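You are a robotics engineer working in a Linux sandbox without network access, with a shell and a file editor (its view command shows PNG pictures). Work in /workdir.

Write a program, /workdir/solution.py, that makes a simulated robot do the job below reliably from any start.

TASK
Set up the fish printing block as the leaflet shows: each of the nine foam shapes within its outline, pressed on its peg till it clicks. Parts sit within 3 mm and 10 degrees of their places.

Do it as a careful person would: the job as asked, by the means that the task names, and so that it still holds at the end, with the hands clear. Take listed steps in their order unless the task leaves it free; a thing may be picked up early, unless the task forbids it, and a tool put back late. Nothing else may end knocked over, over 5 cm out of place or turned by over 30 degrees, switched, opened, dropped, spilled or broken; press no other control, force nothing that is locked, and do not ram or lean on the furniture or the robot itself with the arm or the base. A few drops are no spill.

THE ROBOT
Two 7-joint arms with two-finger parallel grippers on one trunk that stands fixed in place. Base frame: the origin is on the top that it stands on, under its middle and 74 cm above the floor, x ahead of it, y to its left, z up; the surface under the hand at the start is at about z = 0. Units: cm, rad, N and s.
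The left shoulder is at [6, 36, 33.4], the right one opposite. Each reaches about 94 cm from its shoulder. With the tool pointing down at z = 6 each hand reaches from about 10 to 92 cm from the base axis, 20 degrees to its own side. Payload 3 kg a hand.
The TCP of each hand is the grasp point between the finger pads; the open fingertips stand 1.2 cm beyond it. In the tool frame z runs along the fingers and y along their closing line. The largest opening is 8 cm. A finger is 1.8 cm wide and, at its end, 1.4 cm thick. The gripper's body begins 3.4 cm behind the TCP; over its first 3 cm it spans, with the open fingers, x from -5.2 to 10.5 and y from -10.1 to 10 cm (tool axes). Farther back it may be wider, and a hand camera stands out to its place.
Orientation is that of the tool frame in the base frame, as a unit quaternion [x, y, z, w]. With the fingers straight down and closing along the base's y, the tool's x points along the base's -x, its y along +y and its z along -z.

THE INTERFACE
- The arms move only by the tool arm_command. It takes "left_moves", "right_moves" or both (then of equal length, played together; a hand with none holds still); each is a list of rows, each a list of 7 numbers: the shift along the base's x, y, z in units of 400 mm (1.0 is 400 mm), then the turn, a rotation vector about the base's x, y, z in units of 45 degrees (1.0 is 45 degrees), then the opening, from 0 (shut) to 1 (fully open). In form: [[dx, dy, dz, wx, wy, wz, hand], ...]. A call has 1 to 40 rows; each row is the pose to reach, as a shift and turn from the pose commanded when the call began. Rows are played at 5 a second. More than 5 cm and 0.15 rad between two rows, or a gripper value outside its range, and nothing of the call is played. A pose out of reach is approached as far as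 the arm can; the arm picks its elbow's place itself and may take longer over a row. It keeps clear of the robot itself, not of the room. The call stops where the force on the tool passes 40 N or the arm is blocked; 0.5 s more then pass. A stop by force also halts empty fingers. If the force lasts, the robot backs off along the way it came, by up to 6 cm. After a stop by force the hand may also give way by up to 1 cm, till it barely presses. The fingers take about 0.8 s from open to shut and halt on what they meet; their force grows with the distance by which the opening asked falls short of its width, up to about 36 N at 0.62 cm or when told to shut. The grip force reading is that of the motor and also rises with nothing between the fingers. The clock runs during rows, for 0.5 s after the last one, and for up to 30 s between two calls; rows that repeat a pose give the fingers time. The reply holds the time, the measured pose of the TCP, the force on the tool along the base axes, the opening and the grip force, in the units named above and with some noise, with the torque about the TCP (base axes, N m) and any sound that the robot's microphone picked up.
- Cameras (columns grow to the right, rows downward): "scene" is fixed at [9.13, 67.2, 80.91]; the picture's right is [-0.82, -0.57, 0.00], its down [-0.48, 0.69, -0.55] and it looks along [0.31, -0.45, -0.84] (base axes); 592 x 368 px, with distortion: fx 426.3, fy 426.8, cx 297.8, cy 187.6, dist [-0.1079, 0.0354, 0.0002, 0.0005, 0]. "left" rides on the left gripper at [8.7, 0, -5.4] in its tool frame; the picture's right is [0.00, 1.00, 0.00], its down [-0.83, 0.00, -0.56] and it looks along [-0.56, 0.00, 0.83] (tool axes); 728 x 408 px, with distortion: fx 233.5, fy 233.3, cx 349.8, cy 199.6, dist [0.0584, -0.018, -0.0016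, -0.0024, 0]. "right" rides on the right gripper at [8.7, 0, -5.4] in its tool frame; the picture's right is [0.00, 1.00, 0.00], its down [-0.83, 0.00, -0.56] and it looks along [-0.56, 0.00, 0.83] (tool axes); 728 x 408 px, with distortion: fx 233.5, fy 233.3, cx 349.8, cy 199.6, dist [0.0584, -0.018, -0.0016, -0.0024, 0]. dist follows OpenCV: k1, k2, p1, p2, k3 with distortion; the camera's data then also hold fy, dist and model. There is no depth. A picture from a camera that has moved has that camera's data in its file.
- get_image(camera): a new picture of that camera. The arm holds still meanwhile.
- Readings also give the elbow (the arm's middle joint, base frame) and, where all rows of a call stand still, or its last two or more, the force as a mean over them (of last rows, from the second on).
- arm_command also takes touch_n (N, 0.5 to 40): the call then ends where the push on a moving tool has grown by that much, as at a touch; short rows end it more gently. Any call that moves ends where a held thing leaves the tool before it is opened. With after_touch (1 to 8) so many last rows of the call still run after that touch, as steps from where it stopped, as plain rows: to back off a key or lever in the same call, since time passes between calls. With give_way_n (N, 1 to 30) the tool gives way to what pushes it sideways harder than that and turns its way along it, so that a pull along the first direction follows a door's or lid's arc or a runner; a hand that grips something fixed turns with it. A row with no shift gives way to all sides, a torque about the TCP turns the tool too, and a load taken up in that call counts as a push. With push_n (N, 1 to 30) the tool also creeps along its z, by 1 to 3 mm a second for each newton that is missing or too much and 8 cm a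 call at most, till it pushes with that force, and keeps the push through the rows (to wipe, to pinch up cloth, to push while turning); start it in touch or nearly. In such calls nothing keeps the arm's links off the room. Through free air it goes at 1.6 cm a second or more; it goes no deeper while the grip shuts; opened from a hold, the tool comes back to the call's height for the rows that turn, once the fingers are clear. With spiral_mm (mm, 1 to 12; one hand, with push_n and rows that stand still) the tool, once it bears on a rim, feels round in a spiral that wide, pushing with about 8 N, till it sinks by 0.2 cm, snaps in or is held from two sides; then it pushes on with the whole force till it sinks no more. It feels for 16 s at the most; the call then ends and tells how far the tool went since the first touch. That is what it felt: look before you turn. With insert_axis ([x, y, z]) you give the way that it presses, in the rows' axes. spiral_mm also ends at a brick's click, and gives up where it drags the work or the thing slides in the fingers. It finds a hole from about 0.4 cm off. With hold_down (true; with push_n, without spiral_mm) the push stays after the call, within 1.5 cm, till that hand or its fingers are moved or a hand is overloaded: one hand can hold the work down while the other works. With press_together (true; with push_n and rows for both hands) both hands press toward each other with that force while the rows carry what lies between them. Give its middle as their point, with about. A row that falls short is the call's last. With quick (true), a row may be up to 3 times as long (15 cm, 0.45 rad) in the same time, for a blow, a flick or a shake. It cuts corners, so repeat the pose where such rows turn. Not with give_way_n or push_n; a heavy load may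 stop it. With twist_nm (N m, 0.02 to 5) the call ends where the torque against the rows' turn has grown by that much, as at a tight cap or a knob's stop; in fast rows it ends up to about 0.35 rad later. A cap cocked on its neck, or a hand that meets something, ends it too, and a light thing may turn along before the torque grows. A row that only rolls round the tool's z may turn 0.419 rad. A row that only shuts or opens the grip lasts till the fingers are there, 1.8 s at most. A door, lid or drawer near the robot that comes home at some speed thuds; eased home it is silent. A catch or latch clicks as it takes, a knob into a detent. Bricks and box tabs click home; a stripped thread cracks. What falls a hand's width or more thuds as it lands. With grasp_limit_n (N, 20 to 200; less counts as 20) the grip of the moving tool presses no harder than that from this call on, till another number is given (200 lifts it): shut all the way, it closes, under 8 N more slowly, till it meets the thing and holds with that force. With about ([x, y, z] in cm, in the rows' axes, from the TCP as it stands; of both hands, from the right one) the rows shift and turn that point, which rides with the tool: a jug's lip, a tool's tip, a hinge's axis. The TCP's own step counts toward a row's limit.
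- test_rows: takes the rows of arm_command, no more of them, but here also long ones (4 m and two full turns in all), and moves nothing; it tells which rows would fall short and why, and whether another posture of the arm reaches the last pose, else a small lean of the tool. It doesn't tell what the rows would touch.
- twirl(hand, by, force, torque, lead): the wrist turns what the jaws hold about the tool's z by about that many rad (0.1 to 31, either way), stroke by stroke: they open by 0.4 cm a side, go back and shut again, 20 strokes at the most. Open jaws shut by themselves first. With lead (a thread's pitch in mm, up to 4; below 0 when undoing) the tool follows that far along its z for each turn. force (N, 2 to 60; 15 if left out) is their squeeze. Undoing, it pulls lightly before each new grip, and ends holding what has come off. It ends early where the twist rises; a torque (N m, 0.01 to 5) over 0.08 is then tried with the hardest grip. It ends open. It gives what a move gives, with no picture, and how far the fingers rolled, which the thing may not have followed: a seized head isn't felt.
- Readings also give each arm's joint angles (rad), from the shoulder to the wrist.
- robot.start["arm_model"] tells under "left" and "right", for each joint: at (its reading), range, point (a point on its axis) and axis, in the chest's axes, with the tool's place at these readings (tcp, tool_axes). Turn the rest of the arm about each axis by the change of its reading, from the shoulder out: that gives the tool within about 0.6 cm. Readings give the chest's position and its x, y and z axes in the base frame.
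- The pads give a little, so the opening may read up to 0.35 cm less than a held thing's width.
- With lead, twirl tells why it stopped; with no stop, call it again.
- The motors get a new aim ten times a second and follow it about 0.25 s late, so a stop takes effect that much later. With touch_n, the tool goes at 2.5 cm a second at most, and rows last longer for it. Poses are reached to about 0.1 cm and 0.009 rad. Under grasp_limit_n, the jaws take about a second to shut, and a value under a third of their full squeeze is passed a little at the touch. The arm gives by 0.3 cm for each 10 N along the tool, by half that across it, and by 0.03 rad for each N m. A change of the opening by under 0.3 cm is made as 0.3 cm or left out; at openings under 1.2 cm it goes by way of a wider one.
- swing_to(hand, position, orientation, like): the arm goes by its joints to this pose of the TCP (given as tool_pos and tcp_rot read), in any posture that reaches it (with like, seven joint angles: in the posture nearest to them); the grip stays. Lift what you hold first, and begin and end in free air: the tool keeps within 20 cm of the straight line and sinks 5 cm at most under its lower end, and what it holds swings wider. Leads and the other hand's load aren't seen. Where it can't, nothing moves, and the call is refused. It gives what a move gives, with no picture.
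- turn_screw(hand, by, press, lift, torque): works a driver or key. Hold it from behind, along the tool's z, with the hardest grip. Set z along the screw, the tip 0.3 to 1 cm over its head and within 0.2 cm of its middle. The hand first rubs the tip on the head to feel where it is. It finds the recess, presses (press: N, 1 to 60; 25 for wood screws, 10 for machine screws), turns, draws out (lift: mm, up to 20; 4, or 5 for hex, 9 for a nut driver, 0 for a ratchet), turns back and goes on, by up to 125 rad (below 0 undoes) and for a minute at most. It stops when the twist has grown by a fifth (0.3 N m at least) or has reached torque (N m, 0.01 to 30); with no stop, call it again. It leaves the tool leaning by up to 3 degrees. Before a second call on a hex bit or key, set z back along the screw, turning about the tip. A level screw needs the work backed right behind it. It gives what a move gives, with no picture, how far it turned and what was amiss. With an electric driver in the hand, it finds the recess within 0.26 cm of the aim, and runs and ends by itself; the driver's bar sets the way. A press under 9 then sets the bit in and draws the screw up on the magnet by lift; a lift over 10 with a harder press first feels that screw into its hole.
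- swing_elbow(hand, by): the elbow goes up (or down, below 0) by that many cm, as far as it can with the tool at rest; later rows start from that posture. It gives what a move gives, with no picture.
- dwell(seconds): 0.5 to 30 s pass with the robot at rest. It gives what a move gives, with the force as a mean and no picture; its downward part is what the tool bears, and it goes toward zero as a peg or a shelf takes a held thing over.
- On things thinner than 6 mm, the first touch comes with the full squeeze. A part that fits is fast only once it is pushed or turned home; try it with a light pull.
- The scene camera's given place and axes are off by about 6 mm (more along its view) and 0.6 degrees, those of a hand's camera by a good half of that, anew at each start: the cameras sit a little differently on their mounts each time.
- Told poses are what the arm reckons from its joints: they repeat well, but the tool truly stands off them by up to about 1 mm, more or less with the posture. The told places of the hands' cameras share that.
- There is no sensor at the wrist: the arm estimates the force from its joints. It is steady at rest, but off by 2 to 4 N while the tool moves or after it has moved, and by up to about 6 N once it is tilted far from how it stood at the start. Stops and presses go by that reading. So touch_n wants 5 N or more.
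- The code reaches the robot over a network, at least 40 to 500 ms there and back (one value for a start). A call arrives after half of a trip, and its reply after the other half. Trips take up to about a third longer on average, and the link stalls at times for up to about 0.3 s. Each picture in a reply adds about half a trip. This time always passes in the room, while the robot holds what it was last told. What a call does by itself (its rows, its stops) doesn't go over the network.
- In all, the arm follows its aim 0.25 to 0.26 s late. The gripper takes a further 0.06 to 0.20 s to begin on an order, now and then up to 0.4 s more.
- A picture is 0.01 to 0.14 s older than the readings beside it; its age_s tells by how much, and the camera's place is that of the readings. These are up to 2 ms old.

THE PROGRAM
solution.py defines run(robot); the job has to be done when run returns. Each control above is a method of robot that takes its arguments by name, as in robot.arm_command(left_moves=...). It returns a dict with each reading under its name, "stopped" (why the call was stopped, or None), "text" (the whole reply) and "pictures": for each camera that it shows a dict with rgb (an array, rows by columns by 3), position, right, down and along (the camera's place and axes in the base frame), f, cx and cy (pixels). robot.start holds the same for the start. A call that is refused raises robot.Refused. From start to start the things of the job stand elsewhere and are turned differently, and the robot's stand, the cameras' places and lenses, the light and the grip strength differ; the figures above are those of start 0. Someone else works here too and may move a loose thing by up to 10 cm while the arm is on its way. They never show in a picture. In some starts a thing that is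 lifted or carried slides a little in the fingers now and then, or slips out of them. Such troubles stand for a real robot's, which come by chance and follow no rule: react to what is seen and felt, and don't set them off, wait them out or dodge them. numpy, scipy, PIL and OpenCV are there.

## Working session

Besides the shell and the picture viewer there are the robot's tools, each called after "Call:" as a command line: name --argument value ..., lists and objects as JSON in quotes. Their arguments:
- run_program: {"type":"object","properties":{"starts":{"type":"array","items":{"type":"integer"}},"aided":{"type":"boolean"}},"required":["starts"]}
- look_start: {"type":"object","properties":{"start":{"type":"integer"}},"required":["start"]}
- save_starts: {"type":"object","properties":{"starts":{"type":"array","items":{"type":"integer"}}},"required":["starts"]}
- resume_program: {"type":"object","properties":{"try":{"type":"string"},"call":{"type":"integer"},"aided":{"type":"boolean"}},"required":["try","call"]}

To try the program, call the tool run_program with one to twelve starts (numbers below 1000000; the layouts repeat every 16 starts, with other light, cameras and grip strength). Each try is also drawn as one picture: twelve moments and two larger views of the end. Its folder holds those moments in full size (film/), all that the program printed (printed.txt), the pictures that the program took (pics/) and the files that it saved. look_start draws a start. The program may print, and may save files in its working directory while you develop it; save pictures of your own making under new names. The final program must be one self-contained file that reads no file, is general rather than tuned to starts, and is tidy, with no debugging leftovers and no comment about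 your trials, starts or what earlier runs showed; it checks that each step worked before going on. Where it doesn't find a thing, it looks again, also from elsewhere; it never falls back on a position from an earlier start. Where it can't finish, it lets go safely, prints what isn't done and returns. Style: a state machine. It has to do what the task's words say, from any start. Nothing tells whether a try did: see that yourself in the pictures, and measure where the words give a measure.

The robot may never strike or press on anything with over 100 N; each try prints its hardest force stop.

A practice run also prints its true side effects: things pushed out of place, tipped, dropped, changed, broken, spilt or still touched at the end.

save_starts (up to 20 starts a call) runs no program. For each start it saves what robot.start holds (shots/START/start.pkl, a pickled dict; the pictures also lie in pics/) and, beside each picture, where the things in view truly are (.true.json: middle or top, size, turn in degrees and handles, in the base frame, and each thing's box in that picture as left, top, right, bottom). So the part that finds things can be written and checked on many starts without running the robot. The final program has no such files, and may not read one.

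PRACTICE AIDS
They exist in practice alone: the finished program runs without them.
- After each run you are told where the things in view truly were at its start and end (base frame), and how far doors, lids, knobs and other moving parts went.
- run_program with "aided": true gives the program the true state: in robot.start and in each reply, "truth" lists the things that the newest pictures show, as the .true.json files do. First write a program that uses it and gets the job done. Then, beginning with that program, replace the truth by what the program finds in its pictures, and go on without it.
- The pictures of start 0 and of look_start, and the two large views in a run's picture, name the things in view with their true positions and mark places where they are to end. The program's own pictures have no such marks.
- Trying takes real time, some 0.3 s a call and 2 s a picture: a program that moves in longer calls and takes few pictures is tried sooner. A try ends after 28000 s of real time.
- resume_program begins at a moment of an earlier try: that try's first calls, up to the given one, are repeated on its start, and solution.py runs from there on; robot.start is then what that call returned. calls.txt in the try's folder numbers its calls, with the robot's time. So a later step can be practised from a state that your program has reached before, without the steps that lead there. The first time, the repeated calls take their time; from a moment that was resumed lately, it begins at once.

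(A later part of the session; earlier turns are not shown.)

```bash
cd /workdir; cat dev/p5_job.py
```

```text
# ---------------------------------------------------------------------------------------------
# The job
# ---------------------------------------------------------------------------------------------

# How far a fit may shift (x, y, z) and turn (about x, y, z) a pose.
LYING = (1.0, 1.0, 0, 0, 0, 0.2)
FREE = (0.3, 0.3, 0.3, 0.1, 0.1, 0.1)
BLOCK_DRIFT = (0.5, 0.5, 0.05, 0.001, 0.001, 0.02)
BLOCK_UNKNOWN = (1.0, 1.0, 1.0, 0.01, 0.01, 0.05)

# Views of a thing: distance, yaw and tilt in degrees. Views of the table: spot (y is outward), distance, tilt.
CALIBRATION_VIEWS = [(21, 0, 34), (17, -60, 10), (17, 60, 10), (16, 0, 0)]
EXAMINING_VIEWS = [(22, 0, 34), (21, -80, 0), (21, 80, 0), (21, 180, 0), (21, 0, 0), (24, -130, 10), (24, 130, 10)]
SURVEY_VIEWS = [((48, 14), 50, 0), ((28, 18), 48, 34)]
FURTHER_VIEWS = [((45, 35), 45, 15), ((25, 0), 42, 34), ((52, 0), 45, 10), ((30, 45), 42, 34), ((62, 38), 40, 20)]

CARRY_HEIGHT = BOARD_HEIGHT + THICKNESS + 1.3
SWING_HEIGHT = 11.5
NUDGES = [(0, 0), (0, 0), *circle(0, 0, 0.11, 6)[[0, 3, 1, 4, 2, 5]]]
PRESS_FORCE = 30.0
MOST_EFFORT = 16


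class Job:
    """A state machine: each state is a method that returns the next state."""

    def __init__(self, robot):
        self.link = Link(robot)
        self.arms = [Arm(self.link, side) for side in ("left", "right")]
        self.table = Table(self.arms)
        self.views = {arm: [] for arm in self.arms}
        self.to_do = list(PLACES)
        self.pressed = []
        self.effort = 0
        self.inspections = 0
        self.plan = None
        self.held = None
        self.goal = None
        self.nudges = []

    def run(self):
        state = self.clear_hands
        while state:
            self.state_name = state.__name__  # DEV
            self.note(state.__name__)  # DEV
            try:
                state = state()
            except Exception as setback:
                if not isinstance(setback, Setback): import traceback; print("Setback BUG", traceback.format_exc())  # DEV
                self.note(f"Setback in {state.__name__}: {setback}")
                self.effort += 1
                state = self.recover if self.effort < 2 * MOST_EFFORT and state != self.finish else None
        missing = [place.shape.name for place in PLACES if place not in self.table.covered]
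        self.note("Not done: " + ", ".join(missing) if missing else "All nine shapes are pressed home.")

    def note(self, text):
        print(f"{self.link.readings['t']:6.1f} s  {text}")

    @property
    def place(self):
        return self.to_do[0]

    @property
    def held_part(self):
        return Part(self.plan.part.shape, self.arm.pose @ self.held, sure=False)

    # Moving about

    @staticmethod
    def checked(reply):
        if reply["stopped"]:
            raise Setback(reply["stopped"])
        return reply

    def reach(self, tool, **options):
        """Moves in a straight line, and makes sure that the tool arrives."""
        self.checked(self.arm.move(tool, **options))
        if not self.arm.is_at(tool):
            raise Setback("the arm fell short")

    def swing(self, end):
        """Swings to a posture in short legs. Gives whether the robot took the last one."""
        legs = int(np.max(np.abs(end - self.arm.joints) / (1.2, 1.0, 1.2, 1.0, 1.2, 1.2, 2.5))) + 1
        for joints in np.linspace(self.arm.joints, end, legs + 1)[1:]:
            try:
                taken = self.checked(self.arm.swing(joints))
            except Refusal:
                taken = None
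        return taken is not None

    def travel(self, goal):
        for roundabout in (False, True, True):
            route = self.table.route(self.arm, goal, roundabout)
            if route and all(self.swing(end) for end in route):
                return
        raise Setback("no free way")

    def travel_over(self, stance, move):
        """Goes above a stance, and keeps in mind if it cannot."""
        try:
            move(stance.above)
        except Setback:
            if self.held is None or self.arm.opening > 1.0:
                self.arm.unreached.append(stance.tool)
            raise

    def level_way(self, goal, height):
        """Poses for a level carry at that height to under a posture's pose, or None if the way is not free."""
        arm = self.arm
        way = np.linspace(arm.joints, goal, 121)
        poses = arm.chain.forward(way)[0]
        poses[:, :2, 3] += np.linspace(arm.pose[:2, 3] - poses[0, :2, 3], np.zeros(2), len(way))
        poses[:, 2, 3] = height
        postures = [arm.chain.follow(joints, pose) for joints, pose in zip(way[::6], poses[::6])]
        if any(joints is None for joints in postures) or np.ptp(poses[:, 2, :3], axis=0).max() > 0.25:
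            return None
        clearances = self.table.clearance(arm, np.array(postures))
        if clearances.min() < min(2.0, clearances[0] - 0.3, clearances[-1] - 0.3):
            return None
        steps = [max(np.linalg.norm(b[:3, 3] - a[:3, 3]) / 3.0, np.linalg.norm(turn_of(inverse(a) @ b)) / 0.1)
                 for a, b in zip(poses, poses[1:])]
        return poses[np.r_[np.searchsorted(np.cumsum(steps), np.arange(1, sum(steps))) + 1, len(way) - 1]]

    def lift(self):
        """Raises the held part just clear of all that is on the table."""
        part = self.held_part
        tops = [top + 1.0 for _, top in self.table.loose_prisms()]
        self.checked(self.arm.rise(max([self.table.level + CARRY_HEIGHT] + tops) - part.shape.lowest(part.pose)))

    def glide(self, goal):
        """Carries a part low and level to under a posture's pose where the way allows it; else swings there."""
        arm = self.arm
        rows = self.level_way(goal, arm.pose[2, 3])
        if rows is not None:
            for stretch in np.array_split(rows, len(rows) // 22 + 1):
                self.checked(arm.play([arm.twist_to(pose) for pose in stretch]))
                if not arm.is_at(stretch[-1], 1.0, 0.05):
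                    break
            at_ease = arm.chain.awkwardness(arm.joints) < arm.chain.awkwardness(goal) + 1.5
            if arm.is_at(rows[-1]) and at_ease and self.table.clearance(arm, arm.joints) > 1.0:
                return
        self.note("no glide" if rows is None else "glide fell short")  # DEV
        self.checked(arm.rise(SWING_HEIGHT - arm.pose[2, 3]))
        self.travel(goal)

    def park(self):
        if np.abs(self.arm.joints - self.arm.rest).max() > 0.3:
            self.travel(self.arm.rest)

    def use(self, arm):
        if arm is not self.arm:
            self.park()
            self.arm = arm
        if self.table.block is not None:
            self.table.block[2, 3] = arm.level + BOARD_HEIGHT

    def arms_for(self, point):
        """The arms that may go to look at a point, the better one first."""
        if self.held is not None:
            return [self.arm]
        return sorted(self.arms, key=lambda arm: abs(np.linalg.norm(point[:2] - arm.chain.shoulder[:2]) - 48)
                      - 15 * (arm is self.arm))

    # Looking

    def look_at(self, point, distance, yaw=0, tilt=34):
        """A picture of a point from about the given side, or None if the arm cannot look there."""
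        away = unit(np.r_[point[:2] - self.arm.chain.shoulder[:2], 0])
        for shift, turn in ((0, 0), (0, 25), (0, -25), (4, 0), (-4, 0), (4, 30), (4, -30), (8, 0), (-8, 0), (14, 0)):
            tool = viewing_pose(point + shift * away, distance, np.radians(yaw + turn), np.radians(tilt))
            stance = self.table.stance(self.arm, tool)
            if stance and stance.cost < 2.5 and self.table.route(self.arm, stance.joints):
                self.travel_over(stance, self.travel)
                return self.arm.look()
        return None

    def overview(self, spot, distance, tilt):
        return self.look_at(np.array([spot[0], spot[1] * self.arm.outward, 0.0]), distance, tilt=tilt)

    def track_block(self, view):
        """Measures the block's pose anew. Gives whether it shows near where it was."""
        marks = BlockMarks(self.table.covered)
        pose = marks.track(view, self.table.block, BLOCK_DRIFT)
        if pose is None:
            pose = marks.track(view, marks.search(view, self.table.block, 1.5)[1], BLOCK_DRIFT)
        if pose is not None:
            self.note(f"block moved {(inverse(self.table.block) @ pose)[:3, 3].round(2)}")  # DEV
            self.table.block = flat_pose(*pose[:3, 3], yaw_of(pose))
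        return pose is not None

    def lock_on_block(self, view, rough):
        """The block's pose from a rough one that may be a half turn off, or None."""
        marks = BlockMarks(self.table.covered)
        for height in (0, -0.7, 0.7, -1.4, 1.4, -2.1, 2.1)[:1 if self.arm.calibrated else None]:
            _, pose = max((marks.search(view, rough @ flat_pose(z=height, yaw=turn), 2.0) for turn in (0, np.pi)),
                          key=lambda result: result[0])
            pose = marks.track(view, pose, BLOCK_DRIFT if self.arm.calibrated else BLOCK_UNKNOWN)
            if pose is not None:
                return pose
        return None

    def measure_held(self, view):
        """Measures how the part sits in the hand. Gives whether it shows there."""
        part = self.held_part
        share, pose = best_fit([view], part.shape, [raised(part.pose, -slide) for slide in (0, 0.3, 0.6)], FREE)
        self.note(f"held: share {share:.2f} {(inverse(part.pose) @ pose)[:3, 3].round(2)} {np.degrees(turn_of(inverse(part.pose) @ pose)).round(1)}")  # DEV
        if share > 0.3:
            self.held = inverse(self.arm.pose) @ pose
        return share > 0.3

    def sits_well(self):
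        return poses_agree(self.plan.part.shape.turned_like(self.held, inverse(self.plan.grip.tool)),
                           inverse(self.plan.grip.tool), 0.9, 0.2)

    def is_on_peg(self, part):
        off = part.shape.turned_like(inverse(self.table.block @ self.place.pose) @ part.pose, np.eye(4))
        centred = np.linalg.norm(off[:2, 3]) < 0.35 and np.linalg.norm(turn_of(off)) < 0.2
        return centred and off[2, 3] < PEG_HEIGHT - 0.15

    def part_at_place(self):
        seated = Part(self.place.shape, self.table.block @ self.place.pose)
        return min((part for part in self.table.loose if part.shape is seated.shape), key=seated.distance)

    # States: getting ready

    def clear_hands(self):
        for arm in self.arms:
            arm.move(raised(flat_pose(-3) @ arm.pose, max(LEAFLET_HEIGHT + 11 - arm.pose[2, 3], 0)))
        return self.survey

    def survey(self):
        for viewpoints in [SURVEY_VIEWS] + [[viewpoint] for viewpoint in FURTHER_VIEWS]:
            for arm in self.arms[::-1]:
                self.use(arm)
                self.views[arm] += filter(None, (self.overview(*viewpoint) for viewpoint in viewpoints))
            views = [view for arm in self.arms[::-1] for view in self.views[arm]]
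            self.table.leaflet = find_leaflet([view for view in views if view.pose[0, 2] > 0.3])
            block = next((pose for pose in map(find_block, views[::-1]) if pose is not None), None)
            if self.table.leaflet is not None and block is not None:
                self.table.block = block
                for arm in self.arms:
                    arm.table_tint = np.mean([view.table_tint for view in self.views[arm]], axis=0)
                return self.calibrate
        self.note("The block or the leaflet was not found.")
        return self.finish

    def calibrate(self):
        """Fits a hand camera's mount to pictures of the block from several sides."""
        arm = next((arm for arm in [self.arm] + self.arms if not arm.calibrated), None)
        if arm is None:
            return self.choose
        self.use(arm)
        views, poses = [], []
        for count, viewpoint in enumerate(CALIBRATION_VIEWS, 1):
            view = self.look_at(self.table.block[:3, 3], *viewpoint)
            pose = self.lock_on_block(view, self.table.block) if view else None
            if pose is not None:
                views.append(view)
                poses.append(pose)
            if len(views) < count - 1:
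                raise Setback("the block does not show where it was")
        mount, block, misfit = calibrate(views, poses, BlockMarks(), arm.mount)
        self.note(f"mount {(inverse(arm.mount) @ mount)[:3, 3].round(2)} level {block[2, 3] - BOARD_HEIGHT:.2f} misfit {misfit:.2f} views {len(views)}")  # DEV
        if misfit > 0.7:
            raise Setback("the pictures of the block do not agree")
        arm.mount, arm.level, arm.calibrated, self.table.block = mount, block[2, 3] - BOARD_HEIGHT, True, block
        for view in self.views[arm] + views:
            view.pose = view.tool @ mount
            self.table.observe(view)
        return self.calibrate

    def locate(self):
        """Finds the block anew, from far and then from near."""
        last = self.table.block[:3, 3]
        for arm in self.arms_for(last):
            self.use(arm)
            for shift, distance in (((0, 0), 38), ((0, 12), 46), ((0, -12), 46), ((8, 0), 50)):
                far = self.look_at(last + (*shift, 0), distance)
                rough = find_block(far) if far else None
                near = self.look_at(rough[:3, 3], *CALIBRATION_VIEWS[0]) if rough is not None else None
                pose = self.lock_on_block(near, raised(rough, arm.level)) if near else None
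                if pose is None:
                    continue
                self.note(f"block found {(inverse(self.table.block) @ pose)[:3, 3].round(2)}")  # DEV
                self.table.block = flat_pose(*pose[:2, 3], arm.level + BOARD_HEIGHT, yaw_of(pose))
                if self.held is not None:
                    return self.lay_aside
                for view in (far, near) if arm.calibrated else ():
                    self.table.observe(view)
                return self.calibrate
        raise Setback("the block is nowhere to be seen")

    # States: fetching a part

    def choose(self):
        if not self.to_do:
            return self.inspect
        self.effort += 1
        if self.effort > MOST_EFFORT:
            return self.leave_out
        parts = [part for part in self.table.loose if part.shape is self.place.shape]
        if not parts:
            return self.search
        if not all(part.sure for part in parts):
            return self.examine
        if any(map(self.is_on_peg, parts)):
            return self.return_to_peg
        self.plan = self.table.plan_for(parts, self.place)
        if self.plan is None:
            for part in parts:
                part.sure = False
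            raise Setback(f"no way to take the {self.place.shape.name}")
        self.note(f"{self.plan.part.shape.name}: {self.plan.arm.side} aside {self.plan.aside} at {self.plan.part.pose[:3, 3].round(1)} grip {self.plan.grip.cost:.1f} leans {np.arctan2(-self.plan.pick.tool[2, 0], -self.plan.pick.tool[2, 2]):.2f} {np.arctan2(-self.plan.put.tool[2, 0], -self.plan.put.tool[2, 2]):.2f}")  # DEV
        return self.approach

    def search(self):
        for viewpoints in (SURVEY_VIEWS[::-1], FURTHER_VIEWS):
            for arm in sorted(self.arms, key=lambda arm: arm is not self.arm):
                self.use(arm)
                for view in filter(None, (self.overview(*viewpoint) for viewpoint in viewpoints)):
                    self.table.observe(view)
                    if any(part.shape is self.place.shape for part in self.table.loose):
                        return self.choose
        self.effort += MOST_EFFORT // 2
        raise Setback(f"the {self.place.shape.name} is nowhere to be seen")

    def examine(self):
        """Looks at a part from several sides to learn how it lies."""
        shape = self.place.shape
        part = next(part for part in self.table.loose if part.shape is shape and not part.sure)
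        views, patches = [], []
        for arm, viewpoint in product(self.arms_for(part.middle), EXAMINING_VIEWS):
            if len(views) < 4 - (arm is not self.arm):
                self.use(arm)
                view = self.look_at(part.middle, *viewpoint)
                patch = self.table.patch_near(view, shape, part.middle) if view else None
                if patch:
                    views.append(view)
                    patches.append(patch)
        self.table.loose.remove(part)
        if len(views) < 2:
            raise Setback(f"the {shape.name} is no longer where it was")
        share, pose = fit_tumbled(views, shape, patches)
        self.note(f"examined: views {len(views)} share {share:.2f} at {carry(pose, shape.middle).round(2)} tilt {np.degrees(tilt_of(pose)):.0f} low {shape.lowest(pose):.2f}")  # DEV
        if share < 0.3:
            raise Setback(f"it does not show how the {shape.name} lies")
        resting = shape.settled(pose, self.table.level)
        self.table.loose.append(Part(shape, resting if poses_agree(pose, resting, 0.3, 0.07) else pose))
        return self.choose

    def approach(self):
        """Goes above the part and measures once more where it lies."""
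        plan, table, shape = self.plan, self.table, self.plan.part.shape
        self.use(plan.arm)
        self.travel_over(plan.pick, self.travel)
        if self.arm.opening < plan.opening - 0.3:
            self.arm.set_opening(FULL_OPENING)
        view = self.arm.look()
        table.loose.remove(plan.part)
        table.observe(view)
        part = min((part for part in table.loose if part.shape is shape), key=plan.part.distance, default=None)
        if part is None or part.distance(plan.part) > 3.0:
            self.note(f"The {shape.name} is no longer where it was.")
            return self.choose
        if plan.part.upright and abs(plan.part.pose[2, 3] - table.level) < 0.4:
            starts = [flat_pose(*pose[:2, 3], table.level, yaw_of(pose)) for pose in (part.pose, plan.part.pose)]
            share, pose = best_fit([view], shape, starts, LYING)
            part.sure = share > 0.55
        else:
            share, pose = fit_edges([view], shape, plan.part.pose, FREE)
            part.sure = share > 0.3 and poses_agree(pose, plan.part.pose, 0.8, 0.25)
            pose = plan.part.pose
        part.sure &= socket_doubt(view, shape, pose) < 0.6
        self.note(f"lying: sure {part.sure} share {share:.2f} socket {socket_doubt(view, shape, pose):.2f}")  # DEV
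        if not part.sure:
            return self.choose
        part.pose = shape.turned_like(pose, plan.pick.tool @ inverse(plan.grip.tool))
        tool = part.pose @ plan.grip.tool
        plan.opening, room = table.opening_for(part, plan.grip, tool)
        joints = self.arm.chain.follow(plan.pick.joints, tool)
        reachable = joints is not None and table.clearance(self.arm, joints) >= 0
        if not poses_agree(tool, plan.pick.tool, 2.0, 0.3) or room < 0.1 or not reachable:
            return self.choose
        plan.part, plan.pick.tool = part, tool
        return self.grasp

    def grasp(self):
        arm, plan = self.arm, self.plan
        top = carry(plan.part.pose, plan.part.shape.corners)[:, 2].max()
        arm.asked_opening = plan.opening
        self.reach(raised(plan.pick.tool, max(top + 3.0 - plan.pick.tool[2, 3], 3.0)))
        plan.part.sure = False
        self.reach(plan.pick.tool, step=0.8, touch_n=10)
        arm.set_opening(0.0)
        if not (plan.grip.width - 0.5 if plan.grip.firm else 1.2) < arm.opening < plan.grip.width + 0.5:
            raise Setback(f"the fingers shut to {arm.opening:.1f} cm, not {plan.grip.width:.1f}")
        self.held = inverse(arm.pose) @ plan.part.pose
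        self.table.loose.remove(plan.part)
        self.nudges = list(NUDGES)
        return self.carry

    def carry(self):
        self.lift()
        self.travel_over(self.plan.put, self.glide)
        return self.set_down if self.plan.aside else self.align

    def set_down(self):
        arm, tool = self.arm, self.plan.put.tool
        for _ in range(3):
            if arm.pose[2, 3] > tool[2, 3] + 0.8 and arm.opening > 1.0:
                arm.move(tool, step=0.5, touch_n=7)
        return self.let_go

    def let_go(self):
        part = self.held_part
        self.arm.set_opening(min(self.arm.opening + 1.0, FULL_OPENING))
        self.held = None
        part.pose = part.shape.settled(part.pose, self.table.level)
        part.sure = part.upright
        self.table.loose.append(part)
        self.checked(self.arm.rise(PICK_HOVER))
        return self.choose

    # States: fitting a part

    def tool_over_peg(self, height):
        return raised(self.goal, height) @ inverse(self.held)

    def align(self):
        """Brings the socket over the peg, by pictures that show both the part and the block."""
        arm = self.arm
        for _ in range(4):
            view = arm.look()
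            if not self.measure_held(view) or not self.sits_well():
                raise Setback("the part has slid too far in the fingers")
            if not self.track_block(view):
                self.note("The block is no longer where it was.")
                self.checked(arm.rise(SWING_HEIGHT - arm.pose[2, 3]))
                return self.locate
            self.goal = self.place.shape.turned_like(self.table.block @ self.place.pose, self.held_part.pose)
            tool = self.tool_over_peg(THICKNESS + 0.5)
            if arm.is_at(raised(tool, 0.5), 0.7, 0.04):
                return self.lower
            self.reach(raised(tool, 0.5))
        raise Setback("the part does not come to rest over its peg")

    def lower(self):
        arm = self.arm
        nudge = flat_pose(*arm.pose[:2, :2] @ self.nudges.pop(0))
        self.reach(nudge @ self.tool_over_peg(THICKNESS + 0.5))
        self.reach(nudge @ self.tool_over_peg(PEG_HEIGHT + 0.4), step=0.5)
        stopped = arm.move(nudge @ self.tool_over_peg(RELEASE_HEIGHT), step=0.15)["stopped"]
        gap = self.held_part.pose[2, 3] - self.goal[2, 3]
        self.note(f"lowered {(inverse(self.goal) @ self.held_part.pose)[:3, 3].round(2)} push {arm.push:.1f}")  # DEV
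        if stopped or gap > PEG_HEIGHT - 0.08:
            if not self.nudges:
                raise Setback("the part does not go on its peg")
            self.checked(arm.rise(THICKNESS + 1.3 - gap))
            return self.align
        arm.set_opening(arm.opening + RELEASE_OPENING)
        self.table.loose.append(self.held_part)
        self.held = None
        self.reach(raised(arm.pose, 2.0), step=1.0)
        arm.asked_opening = FULL_OPENING
        self.reach(raised(arm.pose, 4.0))
        return self.check_seat

    def return_to_peg(self):
        """Goes above a part that already sits on its peg."""
        options = [(cost, arm, put) for arm, grip in product(self.arms, firm_grips(self.place.shape))
                   for cost, put in self.table.puts(arm, self.place, grip)]
        if not options:
            raise Setback("no way to the peg")
        _, arm, put = min(options, key=lambda option: option[0] + (option[1] is not self.arm))
        self.use(arm)
        self.travel_over(put, self.travel)
        arm.set_opening(FULL_OPENING)
        self.part_at_place().sure = False
        if not self.track_block(arm.look()):
            raise Setback("the block is no longer where it was")
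        return self.press

    def check_seat(self):
        view, place = self.arm.look(), self.place
        if not self.track_block(view):
            raise Setback("the block is no longer where it was")
        self.note(f"seat: {shows_at(view, place.shape, raised(self.table.block @ place.pose, 0.1)):.2f}")  # DEV
        if shows_at(view, place.shape, raised(self.table.block @ place.pose, 0.1)) < 0.75:
            raise Setback("the part is not on its peg")
        return self.press

    def press(self):
        """Presses on the part's top with shut fingers, step by step, till it clicks."""
        arm = self.arm
        seat = self.table.block @ self.place.pose
        top = tool_pose(carry(seat, (0, 0, THICKNESS + FINGER_REACH)), yaw_of(arm.pose @ DOWN))
        arm.asked_opening = 0.0
        self.reach(raised(top, 2.0), step=0.7)
        heard = [arm.move(top, step=0.3, touch_n=10).get("heard")]
        if arm.pose[2, 3] - top[2, 3] > PEG_HEIGHT - 0.08:
            raise Setback("the part stands on top of its peg")
        for _ in range(14):
            stopped = self.link.readings["stopped"] and len(heard) > 1
            if any(heard) or stopped or arm.push > PRESS_FORCE or arm.pose[2, 3] < top[2, 3] - 0.5:
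                break
            heard.append(arm.play([np.array([0, 0, -0.16, 0, 0, 0])]).get("heard"))
        height = arm.pose[2, 3] - top[2, 3]
        self.note(f"pressed: {heard[-1]} push {arm.push:.1f} height {height:.2f}")  # DEV
        arm.move(raised(arm.pose, 1.5), step=0.5)
        arm.asked_opening = FULL_OPENING
        arm.rise(top[2, 3] + PUT_HOVER - arm.pose[2, 3])
        pressed_before = self.place in self.pressed
        self.pressed.append(self.place)
        if not -0.5 < height < 0.3 or not (any(heard) or pressed_before):
            raise Setback("the part has not clicked home")
        self.table.loose.remove(self.part_at_place())
        self.table.covered.append(self.to_do.pop(0))
        self.effort = 0
        return self.choose

    # States: setbacks and the end

    def recover(self):
        """Gets the hand out into the open, with the part if it still has it."""
        arm = self.arm
        if self.held is not None and arm.opening > 1.0:
            return self.lay_aside
        if arm.asked_opening == 0 and arm.opening > 1.0:
            arm.set_opening(min(arm.opening + RELEASE_OPENING, FULL_OPENING))
        self.held = None
        arm.rise(max(SWING_HEIGHT + 3 - arm.pose[2, 3], 1.0))
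        arm.set_opening(FULL_OPENING)
        if self.table.block is None:
            return self.survey if self.effort < MOST_EFFORT else self.finish
        if arm.calibrated:
            self.table.observe(arm.look())
        return self.locate if self.effort < MOST_EFFORT else self.leave_out

    def lay_aside(self):
        """Takes the held part to the bare table; failing that, lowers it where it is."""
        arm, plan = self.arm, self.plan
        self.effort += 1
        if self.effort <= MOST_EFFORT + 2:
            grip = Grip(inverse(self.held), arm.opening, 0.0)
            _, put = self.table.put_aside(arm, plan.part, grip, arm.joints, self.place)
            if put:
                plan.put, plan.aside = put, True
                return self.carry
        arm.move(raised(arm.pose, self.table.level - plan.part.shape.lowest(self.held_part.pose)), step=0.5, touch_n=7)
        return self.let_go

    def leave_out(self):
        if not self.to_do or not all(arm.calibrated for arm in self.arms):
            return self.finish
        self.note(f"The {self.to_do.pop(0).shape.name} is left out.")
        self.effort = 0
        return self.choose

    def inspect(self):
        """Looks over the block; a shape that is not in its outline is taken up again."""
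        self.inspections += 1
        view = self.look_at(self.table.block[:3, 3], 24)
        if view is None or not self.track_block(view):
            if self.inspections > 3:
                return self.finish
            raise Setback("the block is no longer where it was")
        self.note(" ".join(f"{shows_at(view, place.shape, self.table.block @ place.pose):.2f}" for place in PLACES))  # DEV
        for place in list(self.table.covered):
            if shows_at(view, place.shape, self.table.block @ place.pose) < 0.7:
                self.note(f"The {place.shape.name} does not show in its outline.")
                self.table.covered.remove(place)
        if self.inspections < 3:
            self.to_do = [place for place in PLACES if place not in self.table.covered]
            self.table.observe(view)
        return self.choose if self.to_do else self.finish

    def finish(self):
        self.park()


def run(robot):
    Job(robot).run()
```

```bash
cd /workdir; cat dev/p2_vision.py
```

```text
# ---------------------------------------------------------------------------------------------
# Seeing
# ---------------------------------------------------------------------------------------------

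PLAIN_TINTS = [(0.0, 0.0), (0.0, -0.15), (0.08, -0.3), (-0.24, 0.22), (-0.33, 0.33), (0.0, 0.15), (0.12, -0.08)]
WORK_AREA = (0.0, 80.0, -70.0, 70.0)
PLAN_CELL = 0.4


class View:
    """A picture, with the pose of the tool and of the camera on it."""

    def __init__(self, picture, tool, mount, table_tint=None):
        self.rgb = np.asarray(picture["rgb"], np.float32)
        self.tool, self.pose = tool, tool @ mount
        self.focal = np.array([picture["f"], picture.get("fy", picture["f"])])
        self.centre = np.array([picture["cx"], picture["cy"]])
        self.distortion = np.array(picture.get("dist", np.zeros(5)), float)
        self.size = np.array(self.rgb.shape[1::-1])
        self.grey = np.log(self.rgb[..., :2].mean(2) + 5)
        smooth = np.log(cv2.GaussianBlur(self.rgb, (0, 0), 0.7) + 3)
        self.tint = smooth[..., [0, 2]] - smooth[..., [1]]
        self.table_tint = self.measure_table_tint() if table_tint is None else table_tint
        self.tint -= np.float32(self.table_tint)
        tints = np.float32([shape.tint for shape in SHAPES] + PLAIN_TINTS)
        self.labels = (self.tint @ tints.T - (tints ** 2).sum(1) / 2).argmax(2)

    @property
    def eye(self):
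        return self.pose[:3, 3]

    def project(self, points, pose=None):
        local = carry(inverse(self.pose if pose is None else pose), points)
        depth = np.maximum(local[..., 2], 0.2)
        x, y = local[..., 0] / depth, local[..., 1] / depth
        k1, k2, p1, p2, k3 = self.distortion
        r2 = np.minimum(x * x + y * y, 3.6)
        gain = 1 + r2 * (k1 + r2 * (k2 + r2 * k3))
        return np.stack([x * gain + 2 * p1 * x * y + p2 * (r2 + 2 * x * x),
                         y * gain + 2 * p2 * x * y + p1 * (r2 + 2 * y * y)], -1) * self.focal + self.centre

    def ray(self, pixel):
        matrix = np.array([[self.focal[0], 0, self.centre[0]], [0, self.focal[1], self.centre[1]], [0, 0, 1]])
        x, y = cv2.undistortPoints(np.array([[pixel]], float), matrix, self.distortion).ravel()
        return unit(self.pose[:3, :3] @ (x, y, 1))

    def on_plane(self, pixel, z):
        ray = self.ray(pixel)
        return self.eye + ray * (z - self.eye[2]) / min(ray[2], -1e-3)

    def colour_of(self, shape):
        return np.uint8(self.labels == SHAPES.index(shape))

    def shows(self, pixels, border=3):
        return ((pixels >= border) & (pixels <= self.size - 1 - border)).all(-1)

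    def scale_at(self, point):
        """Pixels for each cm at that point."""
        return self.focal[0] / max(carry(inverse(self.pose), point)[2], 1.0)

    @staticmethod
    def sample(image, pixels, method=cv2.INTER_LINEAR):
        grid = np.float32(pixels).reshape(len(pixels), -1, 2)
        values = cv2.remap(image, grid, None, method, borderMode=cv2.BORDER_REPLICATE)
        return values.reshape(pixels.shape[:-1] + image.shape[2:])

    def plan_of(self, image, z, cell):
        """The image redrawn over the work area at height z (rows along y, columns along x)."""
        x0, x1, y0, y1 = WORK_AREA
        grid = np.stack(np.meshgrid(np.arange(x0, x1, cell), np.arange(y0, y1, cell)), -1)
        pixels = self.project(at_height(grid, z))
        return self.sample(image, pixels), self.shows(pixels)

    def measure_table_tint(self):
        tint, shown = self.plan_of(self.tint, 0.0, 1.0)
        tint = tint[shown]
        warmth = tint[:, 0] - tint[:, 1]
        return np.median(tint[warmth > 0.6 * np.percentile(warmth, 75)], axis=0)

    def profiles(self, image, pixels, normals, offsets):
        """The image along each normal, as a mean over three lines side by side."""
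        sideways = normals[:, ::-1] * (1, -1)
        line = pixels[:, None] + offsets[None, :, None] * normals[:, None]
        return sum(self.sample(image, line + step * sideways[:, None], cv2.INTER_CUBIC) for step in (-1, 0, 1)) / 3

    def project_edges(self, points, tangents, outward):
        """Pixels of points on edges, with the edges' outward normals in the picture."""
        pixels = self.project(points)
        along = unit(self.project(points + 0.02 * tangents) - pixels)
        normals = along[:, ::-1] * (1, -1)
        signs = np.sign(((self.project(points + 0.02 * outward) - pixels) * normals).sum(1))
        return pixels, normals * np.where(signs == 0, 1, signs)[:, None]


PROFILE_STEP = 0.25


def strongest(response, offsets, reach):
    """Offset and height of each row's peak within reach; the height is 0 where it has none."""
    inside = np.abs(offsets) <= reach + PROFILE_STEP
    response, offsets = response[:, inside], offsets[inside]
    best = response.argmax(1)
    index = np.clip(best, 1, len(offsets) - 2)
    before, peak, after = (response[np.arange(len(best)), index + k] for k in (-1, 0, 1))
    shift = np.clip(0.5 * (before - after) / np.minimum(before - 2 * peak + after, -1e-9), -1, 1)
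    return offsets[index] + PROFILE_STEP * shift, np.where(best == index, peak, 0.0)


def profile_offsets(reach):
    return np.arange(-reach - 3.5, reach + 3.51, PROFILE_STEP)


def best_template(plan, inner, outers, yaws, span=WORK_AREA[:2]):
    """The score and the flat pose at which a plan is highest at the inner points against each set of outer ones."""
    first, last = (int((x - WORK_AREA[0]) / PLAN_CELL) for x in span)

    def means(points, yaw):
        cells = np.round(points @ flat_pose(yaw=yaw)[:2, :2].T / PLAN_CELL).astype(int)
        half = np.abs(cells).max(0)
        kernel = np.zeros(2 * half[::-1] + 1, np.float32)
        np.add.at(kernel, tuple((cells + half).T[::-1]), 1 / len(points))
        return cv2.filter2D(np.float32(plan), -1, kernel, borderType=cv2.BORDER_REPLICATE)[:, first:last]

    best = (-np.inf, None)
    for yaw in yaws:
        against = np.array([means(outer, yaw) for outer in outers])
        _, score, _, (column, row) = cv2.minMaxLoc(means(inner, yaw) - (against.max(0) + against.mean(0)) / 2)
        if score > best[0]:
            x, y = WORK_AREA[0] + (first + column) * PLAN_CELL, WORK_AREA[2] + row * PLAN_CELL
            best = (score, flat_pose(x, y, 0, yaw))
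    return best


def find_block(view):
    """The block's rough pose, but for a half turn: a rectangle more yellow than the table."""
    balanced = view.rgb * np.float32(np.exp([0.24 - view.table_tint[0], 0, -0.22 - view.table_tint[1]]))
    yellow = cv2.GaussianBlur(balanced[..., :2].mean(2) - balanced[..., 2], (0, 0), 1.0)
    plan, shown = view.plan_of(yellow, 0.0, 1.0)
    wood = np.clip(np.log(np.maximum(yellow, 1) / max(np.median(plan[shown]), 1)), -0.4, 0.9)
    wood[view.labels < len(SHAPES)] = 0
    plan, shown = view.plan_of(wood, BOARD_HEIGHT, PLAN_CELL)
    points, normals = edge_samples(BOARD, 0.4, 1.0)
    inner, outer = (np.vstack([points + normals * depth * side for depth in (0.6, 1.0, 1.5)]) for side in (-1, 1))
    score, pose = best_template(plan * shown, inner, [outer], np.radians(np.arange(0, 180, 2.5)))
    return raised(pose, BOARD_HEIGHT) if score > 0.3 else None


def find_leaflet(views):
    """The pose of the leaflet's front edge (x points into it): a white strip with table before and beside it."""
    plans = []
    for view in views:
        white = np.clip((view.tint[..., 1] - view.tint[..., 0] - 0.1) / 0.25, 0, 1)
        white[view.labels < len(SHAPES)] = 0
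        plan, shown = view.plan_of(white, 0.0, PLAN_CELL)
        plans.append((plan * shown, shown))
    total, count = np.sum(plans, axis=0)
    plan = total / np.maximum(count, 1)
    depths, along = (0.3, 0.7, 1.1), np.arange(0.2, LEAFLET_WIDTH, 0.4) - LEAFLET_WIDTH / 2
    strip = np.array([(x, y) for x in depths for y in along])
    beside = np.array([(x, LEAFLET_WIDTH / 2 + y) for x in depths for y in np.arange(0.3, 4, 0.4)])
    score, pose = best_template(plan, strip, [strip * (-1, 1), beside, beside * (1, -1)],
                                np.radians(np.arange(-40, 41, 1.5)), (30.0, 68.0))
    return pose if score > 0.4 else None


class BlockMarks:
    """What can be seen of the block: the outlines that are still free, and its rim."""

    def __init__(self, covered=()):
        self.covered = list(covered)
        lines = [edge_samples(place.outline, 0.25, 0.0) for place in PLACES if place not in covered]
        rim = edge_samples(BOARD - 0.07 * np.sign(BOARD), 1.0, 0.6)
        self.points = at_height(np.vstack([points for points, _ in lines] + [rim[0]]), 0.0)
        self.outward = at_height(np.vstack([normals for _, normals in lines] + [rim[1]]), 0.0)
        self.on_rim = np.arange(len(self.points)) >= len(self.points) - len(rim[0])
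        self.weights = np.where(self.on_rim, 0.4, 1.0)

    def search(self, view, pose, reach):
        """The pose within reach that puts the outlines on dark lines and the shapes on their colours, and its score."""
        dark = np.clip(cv2.morphologyEx(view.grey, cv2.MORPH_BLACKHAT, np.ones((5, 5))), 0, 0.12)
        dark[view.labels < len(SHAPES)] = 0
        dark = cv2.GaussianBlur(dark, (0, 0), 1.2) - cv2.GaussianBlur(dark, (0, 0), 5.0)
        cues = [(dark, self.points[~self.on_rim][::2])]
        for place in self.covered:
            top = edge_samples(grown(place.outline, -0.2), 1.0, 0.0)[0]
            cues.append((cv2.GaussianBlur(np.float32(view.colour_of(place.shape)), (0, 0), 1.5) * 0.1,
                         at_height(top, THICKNESS)))
        steps = np.linspace(-reach, reach, 2 * int(np.ceil(reach / 0.12)) + 1)
        shifts = at_height(np.stack(np.meshgrid(steps, steps), -1).reshape(-1, 2), 0.0)
        best = (-np.inf, pose)
        for yaw in np.linspace(-0.06, 0.06, 7):
            turned = pose @ flat_pose(yaw=yaw)
            scores = sum(view.sample(image, view.project(carry(turned, points) + shifts[:, None])).sum(1)
                         for image, points in cues if len(points))
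            if scores.max() > best[0]:
                best = (scores.max(), flat_pose(*shifts[scores.argmax()]) @ turned)
        return best

    def match(self, view, pose, reach):
        """Which marks are in plain sight, which were found, and where, with their normals."""
        outward = self.outward @ pose[:3, :3].T
        pixels, normals = view.project_edges(carry(pose, self.points), np.cross(pose[:3, 2], outward), outward)
        offsets = profile_offsets(reach)
        grey = view.profiles(view.grey, pixels, normals, offsets)
        width = 1.0 / PROFILE_STEP
        ridge = gaussian_filter1d(grey, width, axis=1, order=2, mode="nearest") * width ** 2
        step = -gaussian_filter1d(grey, width, axis=1, order=1, mode="nearest") * width
        shift, strength = strongest(np.where(self.on_rim[:, None], step * 0.3, ridge), offsets, reach)
        sides = pixels[:, None] + np.array([-3.0, 3.0])[:, None] * normals[:, None]
        woody = np.linalg.norm(view.sample(view.tint, sides) - (0.01, -0.12), axis=-1) < 0.24
        clear = woody.all(1) & view.shows(pixels, 6)
        return clear, clear & (strength > 0.012), pixels + shift[:, None] * normals, normals

    def misfit(self, view, pose, match, camera=None):
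        _, found, pixels, normals = match
        off = view.project(carry(pose, self.points[found]), camera) - pixels[found]
        return (off * normals[found]).sum(1) * self.weights[found]

    def track(self, view, pose, spread, reaches=(3.0, 2.0, 1.5)):
        """The block's pose fitted to one picture, or None if its marks do not fit."""
        twist = np.zeros(6)
        for reach in reaches:
            match = self.match(view, pose @ twist_pose(twist), reach)
            if match[1].sum() < 20:
                return None
            twist = solve(lambda x: self.misfit(view, pose @ twist_pose(x), match), twist, spread, 0.25)
        fitted = pose @ twist_pose(twist)
        close = (np.abs(self.misfit(view, fitted, match)) < 0.5).sum()
        return fitted if close >= max(20, 0.6 * match[0].sum()) else None


def calibrate(views, poses, marks, mount):
    """The camera's mount and the block's pose that fit several pictures, with the misfit in pixels."""
    matches = [marks.match(view, pose, 1.5) for view, pose in zip(views, poses)]
    start = flat_pose(*poses[0][:3, 3], yaw_of(poses[0]))

    def residuals(x):
        block, camera = start @ twist_pose(x[6:]), mount @ twist_pose(x[:6])
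        return np.concatenate([marks.misfit(view, block, match, view.tool @ camera)
                               for view, match in zip(views, matches)])

    spread = [0.06] * 3 + [0.001] * 3 + [1, 1, 1, 0.0003, 0.0003, 0.1]
    x = solve(residuals, np.zeros(12), spread, 0.4, rounds=8)
    return mount @ twist_pose(x[:6]), start @ twist_pose(x[6:]), np.percentile(np.abs(residuals(x)), 80)


COMPASS = circle(0, 0, 1.0, 36)


@dataclass(eq=False)
class Patch:
    """A patch of a shape's colour, with how far it reaches in each direction of the compass."""
    area: float
    middle: np.ndarray
    extents: np.ndarray
    whole: bool


def patches_of(view, shape, known=()):
    """The patches of a shape's colour, but for what shapes in the known poses account for."""
    mask = view.colour_of(shape)
    for pose in known:
        pixels = view.project(carry(pose, shape.corners))
        outline = np.int32(np.round(pixels[hull_of(pixels)]))
        cv2.polylines(cv2.fillConvexPoly(mask, outline, 0), [outline], True, 0, 4)
    mask = cv2.morphologyEx(mask, cv2.MORPH_OPEN, np.ones((3, 3), np.uint8))
    mask = cv2.morphologyEx(mask, cv2.MORPH_CLOSE, np.ones((3, 3), np.uint8))
    patches = []
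    for contour in cv2.findContours(mask, cv2.RETR_EXTERNAL, cv2.CHAIN_APPROX_NONE)[0]:
        points = contour[:, 0].astype(float)
        area = cv2.contourArea(contour)
        if area >= 20:
            extents = (points @ COMPASS.T).max(0) + 0.4
            patches.append(Patch(area, points.mean(0), extents, bool(view.shows(points, 1).all())))
    return patches


def silhouette_misfit(view, shape, pose, patch):
    return (view.project(carry(pose, shape.corners)) @ COMPASS.T).max(0) - patch.extents


def silhouette_error(view, shape, pose, patch):
    """How badly the shape's silhouette misses the patch: under 1, it fits."""
    misfit, scale = silhouette_misfit(view, shape, pose, patch), view.scale_at(pose[:3, 3])
    return max(np.std(misfit) / (0.9 + 0.05 * scale), abs(np.mean(misfit)) / (2.5 + 0.1 * scale))


def fit_lying(view, shape, patch, z):
    """The pose of a shape lying flat at height z that fits a patch best."""
    x, y, _ = view.on_plane(patch.middle, z + THICKNESS / 2)
    starts = []
    for yaw in np.arange(0, max(shape.period, 0.1), np.pi / 18):
        pose = flat_pose(x, y, z, yaw)
        misfit = silhouette_misfit(view, shape, pose, patch)
        starts.append((np.std(misfit - COMPASS @ (2 * COMPASS.T @ misfit / len(COMPASS))), yaw))
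    costs = np.array([cost for cost, _ in starts])
    minima = sorted(start for start, before, after in zip(starts, np.roll(costs, 1), np.roll(costs, -1))
                    if start[0] <= min(before, after))
    poses = []
    for _, yaw in minima[:3]:
        start = flat_pose(x, y, z, yaw)
        twist = solve(lambda t: silhouette_misfit(view, shape, start @ twist_pose(t), patch), np.zeros(6),
                      [3, 3, 0, 0, 0, 0.5 * bool(shape.period)], 1.0, rounds=3)
        poses.append(start @ twist_pose(twist))
    return min(poses, key=lambda pose: np.std(silhouette_misfit(view, shape, pose, patch)))


def edge_marks(view, shape, pose):
    """Points on the shape's silhouette and on the seam under its top layer, their tangents, and which are seam."""
    pixels, eye = view.project(carry(pose, shape.corners)), carry(inverse(pose), view.eye)
    hull = hull_of(pixels)
    points, tangents = [], []
    for first, second in zip(hull, np.roll(hull, -1)):
        start, edge = shape.corners[first], shape.corners[second] - shape.corners[first]
        facing = abs(unit(eye - start - edge / 2) @ np.cross(unit(edge), (0, 0, 1)))
        # A side seen at a grazing angle mirrors the ground, which blurs its lower edge.
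        if start[2] == edge[2] == 0 < eye[2] and 0.03 < facing < 0.2:
            continue
        length = np.linalg.norm(pixels[second] - pixels[first])
        free = min(2.5 / length, 0.25)
        count = int(np.ceil(length * (1 - 2 * free) / 3))
        points.append(start + np.outer(free + (1 - 2 * free) * (np.arange(count) + 0.5) / count, edge))
        tangents.append(np.tile(unit(edge), (count, 1)))
    rim, outward = edge_samples(shape.shown, 0.15, 0.2)
    seam, outward = at_height(rim - TOP_INSET / 2 * outward, SEAM_HEIGHT), at_height(outward, 0.0)
    rays = unit(eye - seam)
    shown = ((rays * outward).sum(1) * SEAM_HEIGHT * view.scale_at(pose[:3, 3]) > 4) & (rays[:, 2] > 0.2)
    points = np.vstack(points + [seam[shown]])
    tangents = np.vstack(tangents + [np.cross((0, 0, 1), outward[shown])])
    return points, tangents, np.arange(len(points)) >= len(points) - shown.sum()


def match_edges(view, shape, pose, reach):
    """Finds the shape's edges: its points on them, their pixels and normals, and how many were looked for."""
    points, tangents, on_seam = edge_marks(view, shape, pose)
    outward = (points - shape.middle) @ pose[:3, :3].T
    pixels, normals = view.project_edges(carry(pose, points), tangents @ pose[:3, :3].T, outward)
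    offsets = profile_offsets(reach)
    colours = np.maximum(view.profiles(view.rgb, pixels, normals, offsets), 0)
    light = 100 * (colours / 100) ** 1.8
    margin, width = int(3 / PROFILE_STEP), 1.0 / PROFILE_STEP
    change = unit(light[:, -margin:].mean(1) - light[:, :margin].mean(1))
    step = (gaussian_filter1d(light, 0.8 * width, axis=1, order=1, mode="nearest") * width * change[:, None]).sum(2)
    ridge = gaussian_filter1d(np.log(colours.sum(2) + 10), width, axis=1, order=2, mode="nearest") * width ** 2
    shift, strength = strongest(np.where(on_seam[:, None], 75 * ridge, step), offsets, reach)
    pixels = pixels + shift[:, None] * normals
    own = np.float32(view.colour_of(shape))
    within, beyond = (view.sample(own, pixels + side * normals) > 0.5 for side in (-2.5, 3.0))
    found = within & (on_seam | ~beyond) & (strength > 1.0) & view.shows(pixels)
    return points[found], pixels[found], normals[found], len(points)


def fit_edges(views, shape, start, spread):
    """Refines a pose on the shape's edges. Gives the share of the edges that fit it, and the pose."""
    twist = np.zeros(6)
    spread = np.multiply(spread, [1, 1, 1, 1, 1, bool(shape.period)])
    for reach in (4.0, 3.0, 2.0, 1.5):
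        matches = [match_edges(view, shape, start @ twist_pose(twist), reach) for view in views]
        if sum(len(match[0]) for match in matches) < 12:
            return 0.0, start

        def residuals(x):
            return np.concatenate([((view.project(carry(start @ twist_pose(x), points)) - pixels) * normals).sum(1)
                                   for view, (points, pixels, normals, _) in zip(views, matches)])

        twist = solve(residuals, twist, spread, 0.4, rounds=3)
    return (np.abs(residuals(twist)) < 0.8).sum() / sum(match[3] for match in matches), start @ twist_pose(twist)


def best_fit(views, shape, starts, spread):
    return max((fit_edges(views, shape, start, spread) for start in starts), key=lambda fit: fit[0])


def shows_at(view, shape, pose):
    """From 0 to 1: how well the shape's colour fills its top and keeps within its silhouette, give or take 3 mm."""
    rim, outward = edge_samples(shape.outline, 0.2, 0.5)
    inside = view.project(carry(pose, at_height(rim - (TOP_INSET + 0.3) * outward, THICKNESS)))
    corners = view.project(carry(pose, shape.corners))
    rim, outward = edge_samples(corners[hull_of(corners)], 1.0, 0.0)
    outside = rim + 0.3 * view.scale_at(pose[:3, 3]) * outward
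    own = np.float32(view.colour_of(shape))
    return min(view.sample(own, inside).mean(), 1 - view.sample(own, outside).mean())


def socket_doubt(view, shape, pose):
    """From 0 to 1: whether the picture lacks a socket under the shape, or shows one in its top."""
    eye = unit(carry(inverse(pose), view.eye) - shape.middle)
    if abs(eye[2]) < 0.3:
        return 0.0
    height = THICKNESS * (eye[2] > 0)
    hole, around = (view.sample(view.grey, view.project(carry(pose, at_height(circle(0, 0, radius), height))))
                    for radius in (0.22, 0.8))
    darkness = np.clip((np.median(around) - np.median(hole) - 0.05) / 0.2, 0, 1)
    return darkness if eye[2] > 0 else 1 - darkness


def fit_tumbled(views, shape, patches):
    """The pose of a shape that lies any way up, from its patches in several pictures, with its edges' share."""
    rays = [view.ray(patch.middle) for view, patch in zip(views, patches)]
    across = [np.eye(3) - np.outer(ray, ray) for ray in rays]
    middle = np.linalg.solve(sum(across), sum(matrix @ view.eye for matrix, view in zip(across, views)))

    def misfits(pose):
        return np.array([silhouette_misfit(view, shape, pose, patch) for view, patch in zip(views, patches)])

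    def residuals(pose):
        misfit = misfits(pose).ravel()
        return misfit - np.clip(np.median(misfit), -1.5, 1.5)

    def refined(start):
        twist = solve(lambda x: residuals(start @ twist_pose(x)), np.zeros(6), [1] * 3 + [0.4] * 3, 0.7, rounds=8)
        return start @ twist_pose(twist)

    def shape_misfit(pose):
        misfit = misfits(pose)
        return np.abs(misfit - misfit @ COMPASS @ COMPASS.T * 2 / len(COMPASS)).mean()

    starts = [flat_pose(*middle) @ twist_pose(np.r_[0, 0, 0, turn]) @ flat_pose(*-shape.middle)
              for turn in Rotation.random(1000, 0).as_rotvec()]
    poses = sorted(map(refined, sorted(starts, key=shape_misfit)[:16]), key=lambda pose: np.abs(residuals(pose)).mean())
    overturned = flat_pose(z=THICKNESS) @ twist_pose([0, 0, 0, np.pi, 0, 0])
    distinct = []
    for pose in poses:
        for twin in (pose, pose @ overturned):
            if not any(poses_agree(shape.turned_like(inverse(other) @ twin, np.eye(4)), np.eye(4), 0.4, 0.2)
                       for other in distinct):
                distinct.append(twin)
    fits = [fit_edges(views, shape, pose, [0.5] * 3 + [0.2] * 3) for pose in distinct[:6]]
    return max(fits, key=lambda fit: fit[0] - 0.3 * np.mean([socket_doubt(view, shape, fit[1]) for view in views]))
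```

```bash
cd /workdir; cat dev/wrapper.py dev/inject.py dev/ed.py dev/story.sh dev/show.py; ls runs
```

```text
import sys, io, contextlib, re; sys.path.insert(0, '/workdir/dev')
import main
from rec import Rec
import inject
def run(robot):
    robot=Rec(robot,False); out=io.StringIO()
    try:
        with contextlib.redirect_stdout(out):
            robot.job=main.Job(robot); inject.install(robot); robot.job.run()
    finally:
        robot.save(); open('notes.txt','w').write(out.getvalue())
        L=[re.sub(r'\s+',' ',l).replace('Setback in ','')[:85] for l in out.getvalue().split('\n') if re.search('Setback|REFUSED|The |All nine|Not done|INJECT',l) and 'injected' not in l]
        print('\n'.join(L if len(L)<11 else L[:6]+[f'.. {len(L)} lines']+L[-3:]))
import numpy as np, json, os, time
import main as m
def install(robot):
    path='/workdir/dev/scenario.json'
    if not os.path.exists(path): return
    kinds=json.load(open(path)); job=robot.job
    seed=int(np.asarray(robot.start['pictures']['left']['rgb'],np.int64).sum()%100000); rng=np.random.default_rng(seed)
    when={int(k):str(rng.choice(kinds['kinds'])) for k in rng.choice(kinds.get('places',list(range(9))),kinds['n'],replace=False)}
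    def drop(kind):
        a=job.arm; a.set_opening(8.0); a.play(np.zeros((3,6))); a.set_opening(0.0)
        print('INJECT',kind,job.place.shape.name,a.pose[:3,3].round())
        raise m.Setback('injected drop')
    def hook(name,kw):
        if not job.to_do or not all(a.calibrated for a in job.arms): return
        k=m.PLACES.index(job.place); kind=when.get(k); st=job.state_name; a=job.arm; T=job.table
        if kind=='block' and st=='align':
            del when[k]
            a.move(m.flat_pose(*rng.uniform(-3.5,3.5,2),rng.uniform(0,2))@a.pose); drop(kind)
        if kind=='peg' and st=='align':
            del when[k]
            a.move(m.flat_pose(*rng.uniform(-.8,.8,2),0)@a.pose); drop(kind)
        if kind in('side','flip','high') and st=='carry' and job.held is not None and a.pose[2,3]>4.5:
            del when[k]
            for _ in range(200):
                spot=(rng.uniform(20,50),rng.uniform(-40,40),rng.uniform(12,17) if kind!='high' else rng.uniform(15,30))
                if kind!='high' and min(m.polygon_distance(p,np.array(spot)) for p,_ in T.obstacles())<3: continue
                lean={'side':1.4,'flip':1.95,'high':rng.uniform(0,.7)}[kind]*rng.choice([-1,1])
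                s=T.stance(a,m.tool_pose(spot,rng.uniform(-3.2,3.2),lean))
                if s and s.cost<4 and T.clearance(a,s.joints,travelling=True)>1: break
            a.rise(m.SWING_HEIGHT-a.pose[2,3]); job.travel(s.joints)
            a.set_opening(8.0); a.play(np.zeros((3,6))); a.set_opening(0.0)
            print('INJECT',kind,job.place.shape.name,a.pose[:3,3].round())
            a.rise(12); job.travel(a.rest); raise m.Setback('injected drop')
    robot.hook=hook
    choose=job.choose
    def choose2():
        if job.to_do and when.get(m.PLACES.index(job.place))=='belief':
            del when[m.PLACES.index(job.place)]; d=rng.uniform(2,10); t=rng.uniform(0,6.3)
            job.table.block=m.flat_pose(d*np.cos(t),d*np.sin(t))@job.table.block@m.flat_pose(yaw=rng.uniform(-.3,.3)); print('INJECT belief',job.place.shape.name,round(d,1))
        return choose()
    choose2.__name__='choose'; job.choose=choose2
def edit(path, *pairs):
    s=open(path).read()
    for a,b in pairs:
        if isinstance(a,tuple):
            i=s.index(a[0]); j=s.index(a[1],i) if a[1] else len(s); s=s[:i]+b+s[j:]
        else:
            assert s.count(a)==1,(a,s.count(a)); s=s.replace(a,b)
    open(path,'w').write(s)
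grep -E "INJECT|Setback in|examined|aside (True|False)|The |lying: sure False|limit at" /workdir/runs/$1/notes.txt | sed -E 's/ +/ /g; s/Setback in //; s/-0.00/0/g; s/\{.*//' | cut -c1-${3:-110} | sed -n "${2:-1,200}p"
import sys,pickle,cv2,numpy as np
# show.py run idx[:cx,cy,half] ...
run=sys.argv[1]
import glob
run=glob.glob(f'/workdir/runs/{run}*')[0]
start,log=pickle.load(open(run+'/log.pkl','rb'))
ims=[]
for a in sys.argv[2:]:
    i,*crop=a.split(':'); p=list(log[int(i)][2]['pictures'].values())[0]; im=p['rgb'][:,:,::-1].copy()
    if crop:
        cx,cy,h=map(float,crop[0].split(',')); S=240/h
        im=cv2.warpAffine(im,np.array([[S,0,240-S*cx],[0,S,180-S*cy]]),(480,360),flags=cv2.INTER_CUBIC)
    else: im=cv2.copyMakeBorder(cv2.resize(im,(480,269),interpolation=cv2.INTER_AREA),0,91 if any(':' in x for x in sys.argv[2:]) else 0,0,0,0)
    im=cv2.convertScaleAbs(im,alpha=min(2,110/im[:269].mean())); im=cv2.rotate(im,cv2.ROTATE_180); cv2.putText(im,i,(4,16),0,0.6,(0,255,255),2); ims.append(im)
n=min(3,len(ims))
while len(ims)%n: ims.append(ims[0]*0)
cv2.imwrite('/workdir/pics/a.png',np.vstack([np.hstack(ims[k:k+n]) for k in range(0,len(ims),n)]))
002_start3
003_start3
004_start2
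005_start2
006_start2
007_start2
008_start2
009_start2
010_start2
011_start16
011_start17
011_start18
011_start19
011_start20
011_start21
011_start22
011_start23
012_start24
012_start25
012_start26
012_start27
012_start28
012_start29
012_start30
012_start31
013_start2
013_start3
014_start2
015_start2
015_start3
015_start4
015_start5
016_start4
016_start5
017_start10
017_start15
017_start6
017_start7
017_start8
017_start9
018_start32
018_start33
019_start34
019_start35
019_start36
019_start37
019_start38
019_start39
019_start40
019_start41
019_start43
019_start44
019_start45
019_start46
020_start41
020_start50
020_start51
020_start52
020_start53
020_start54
```

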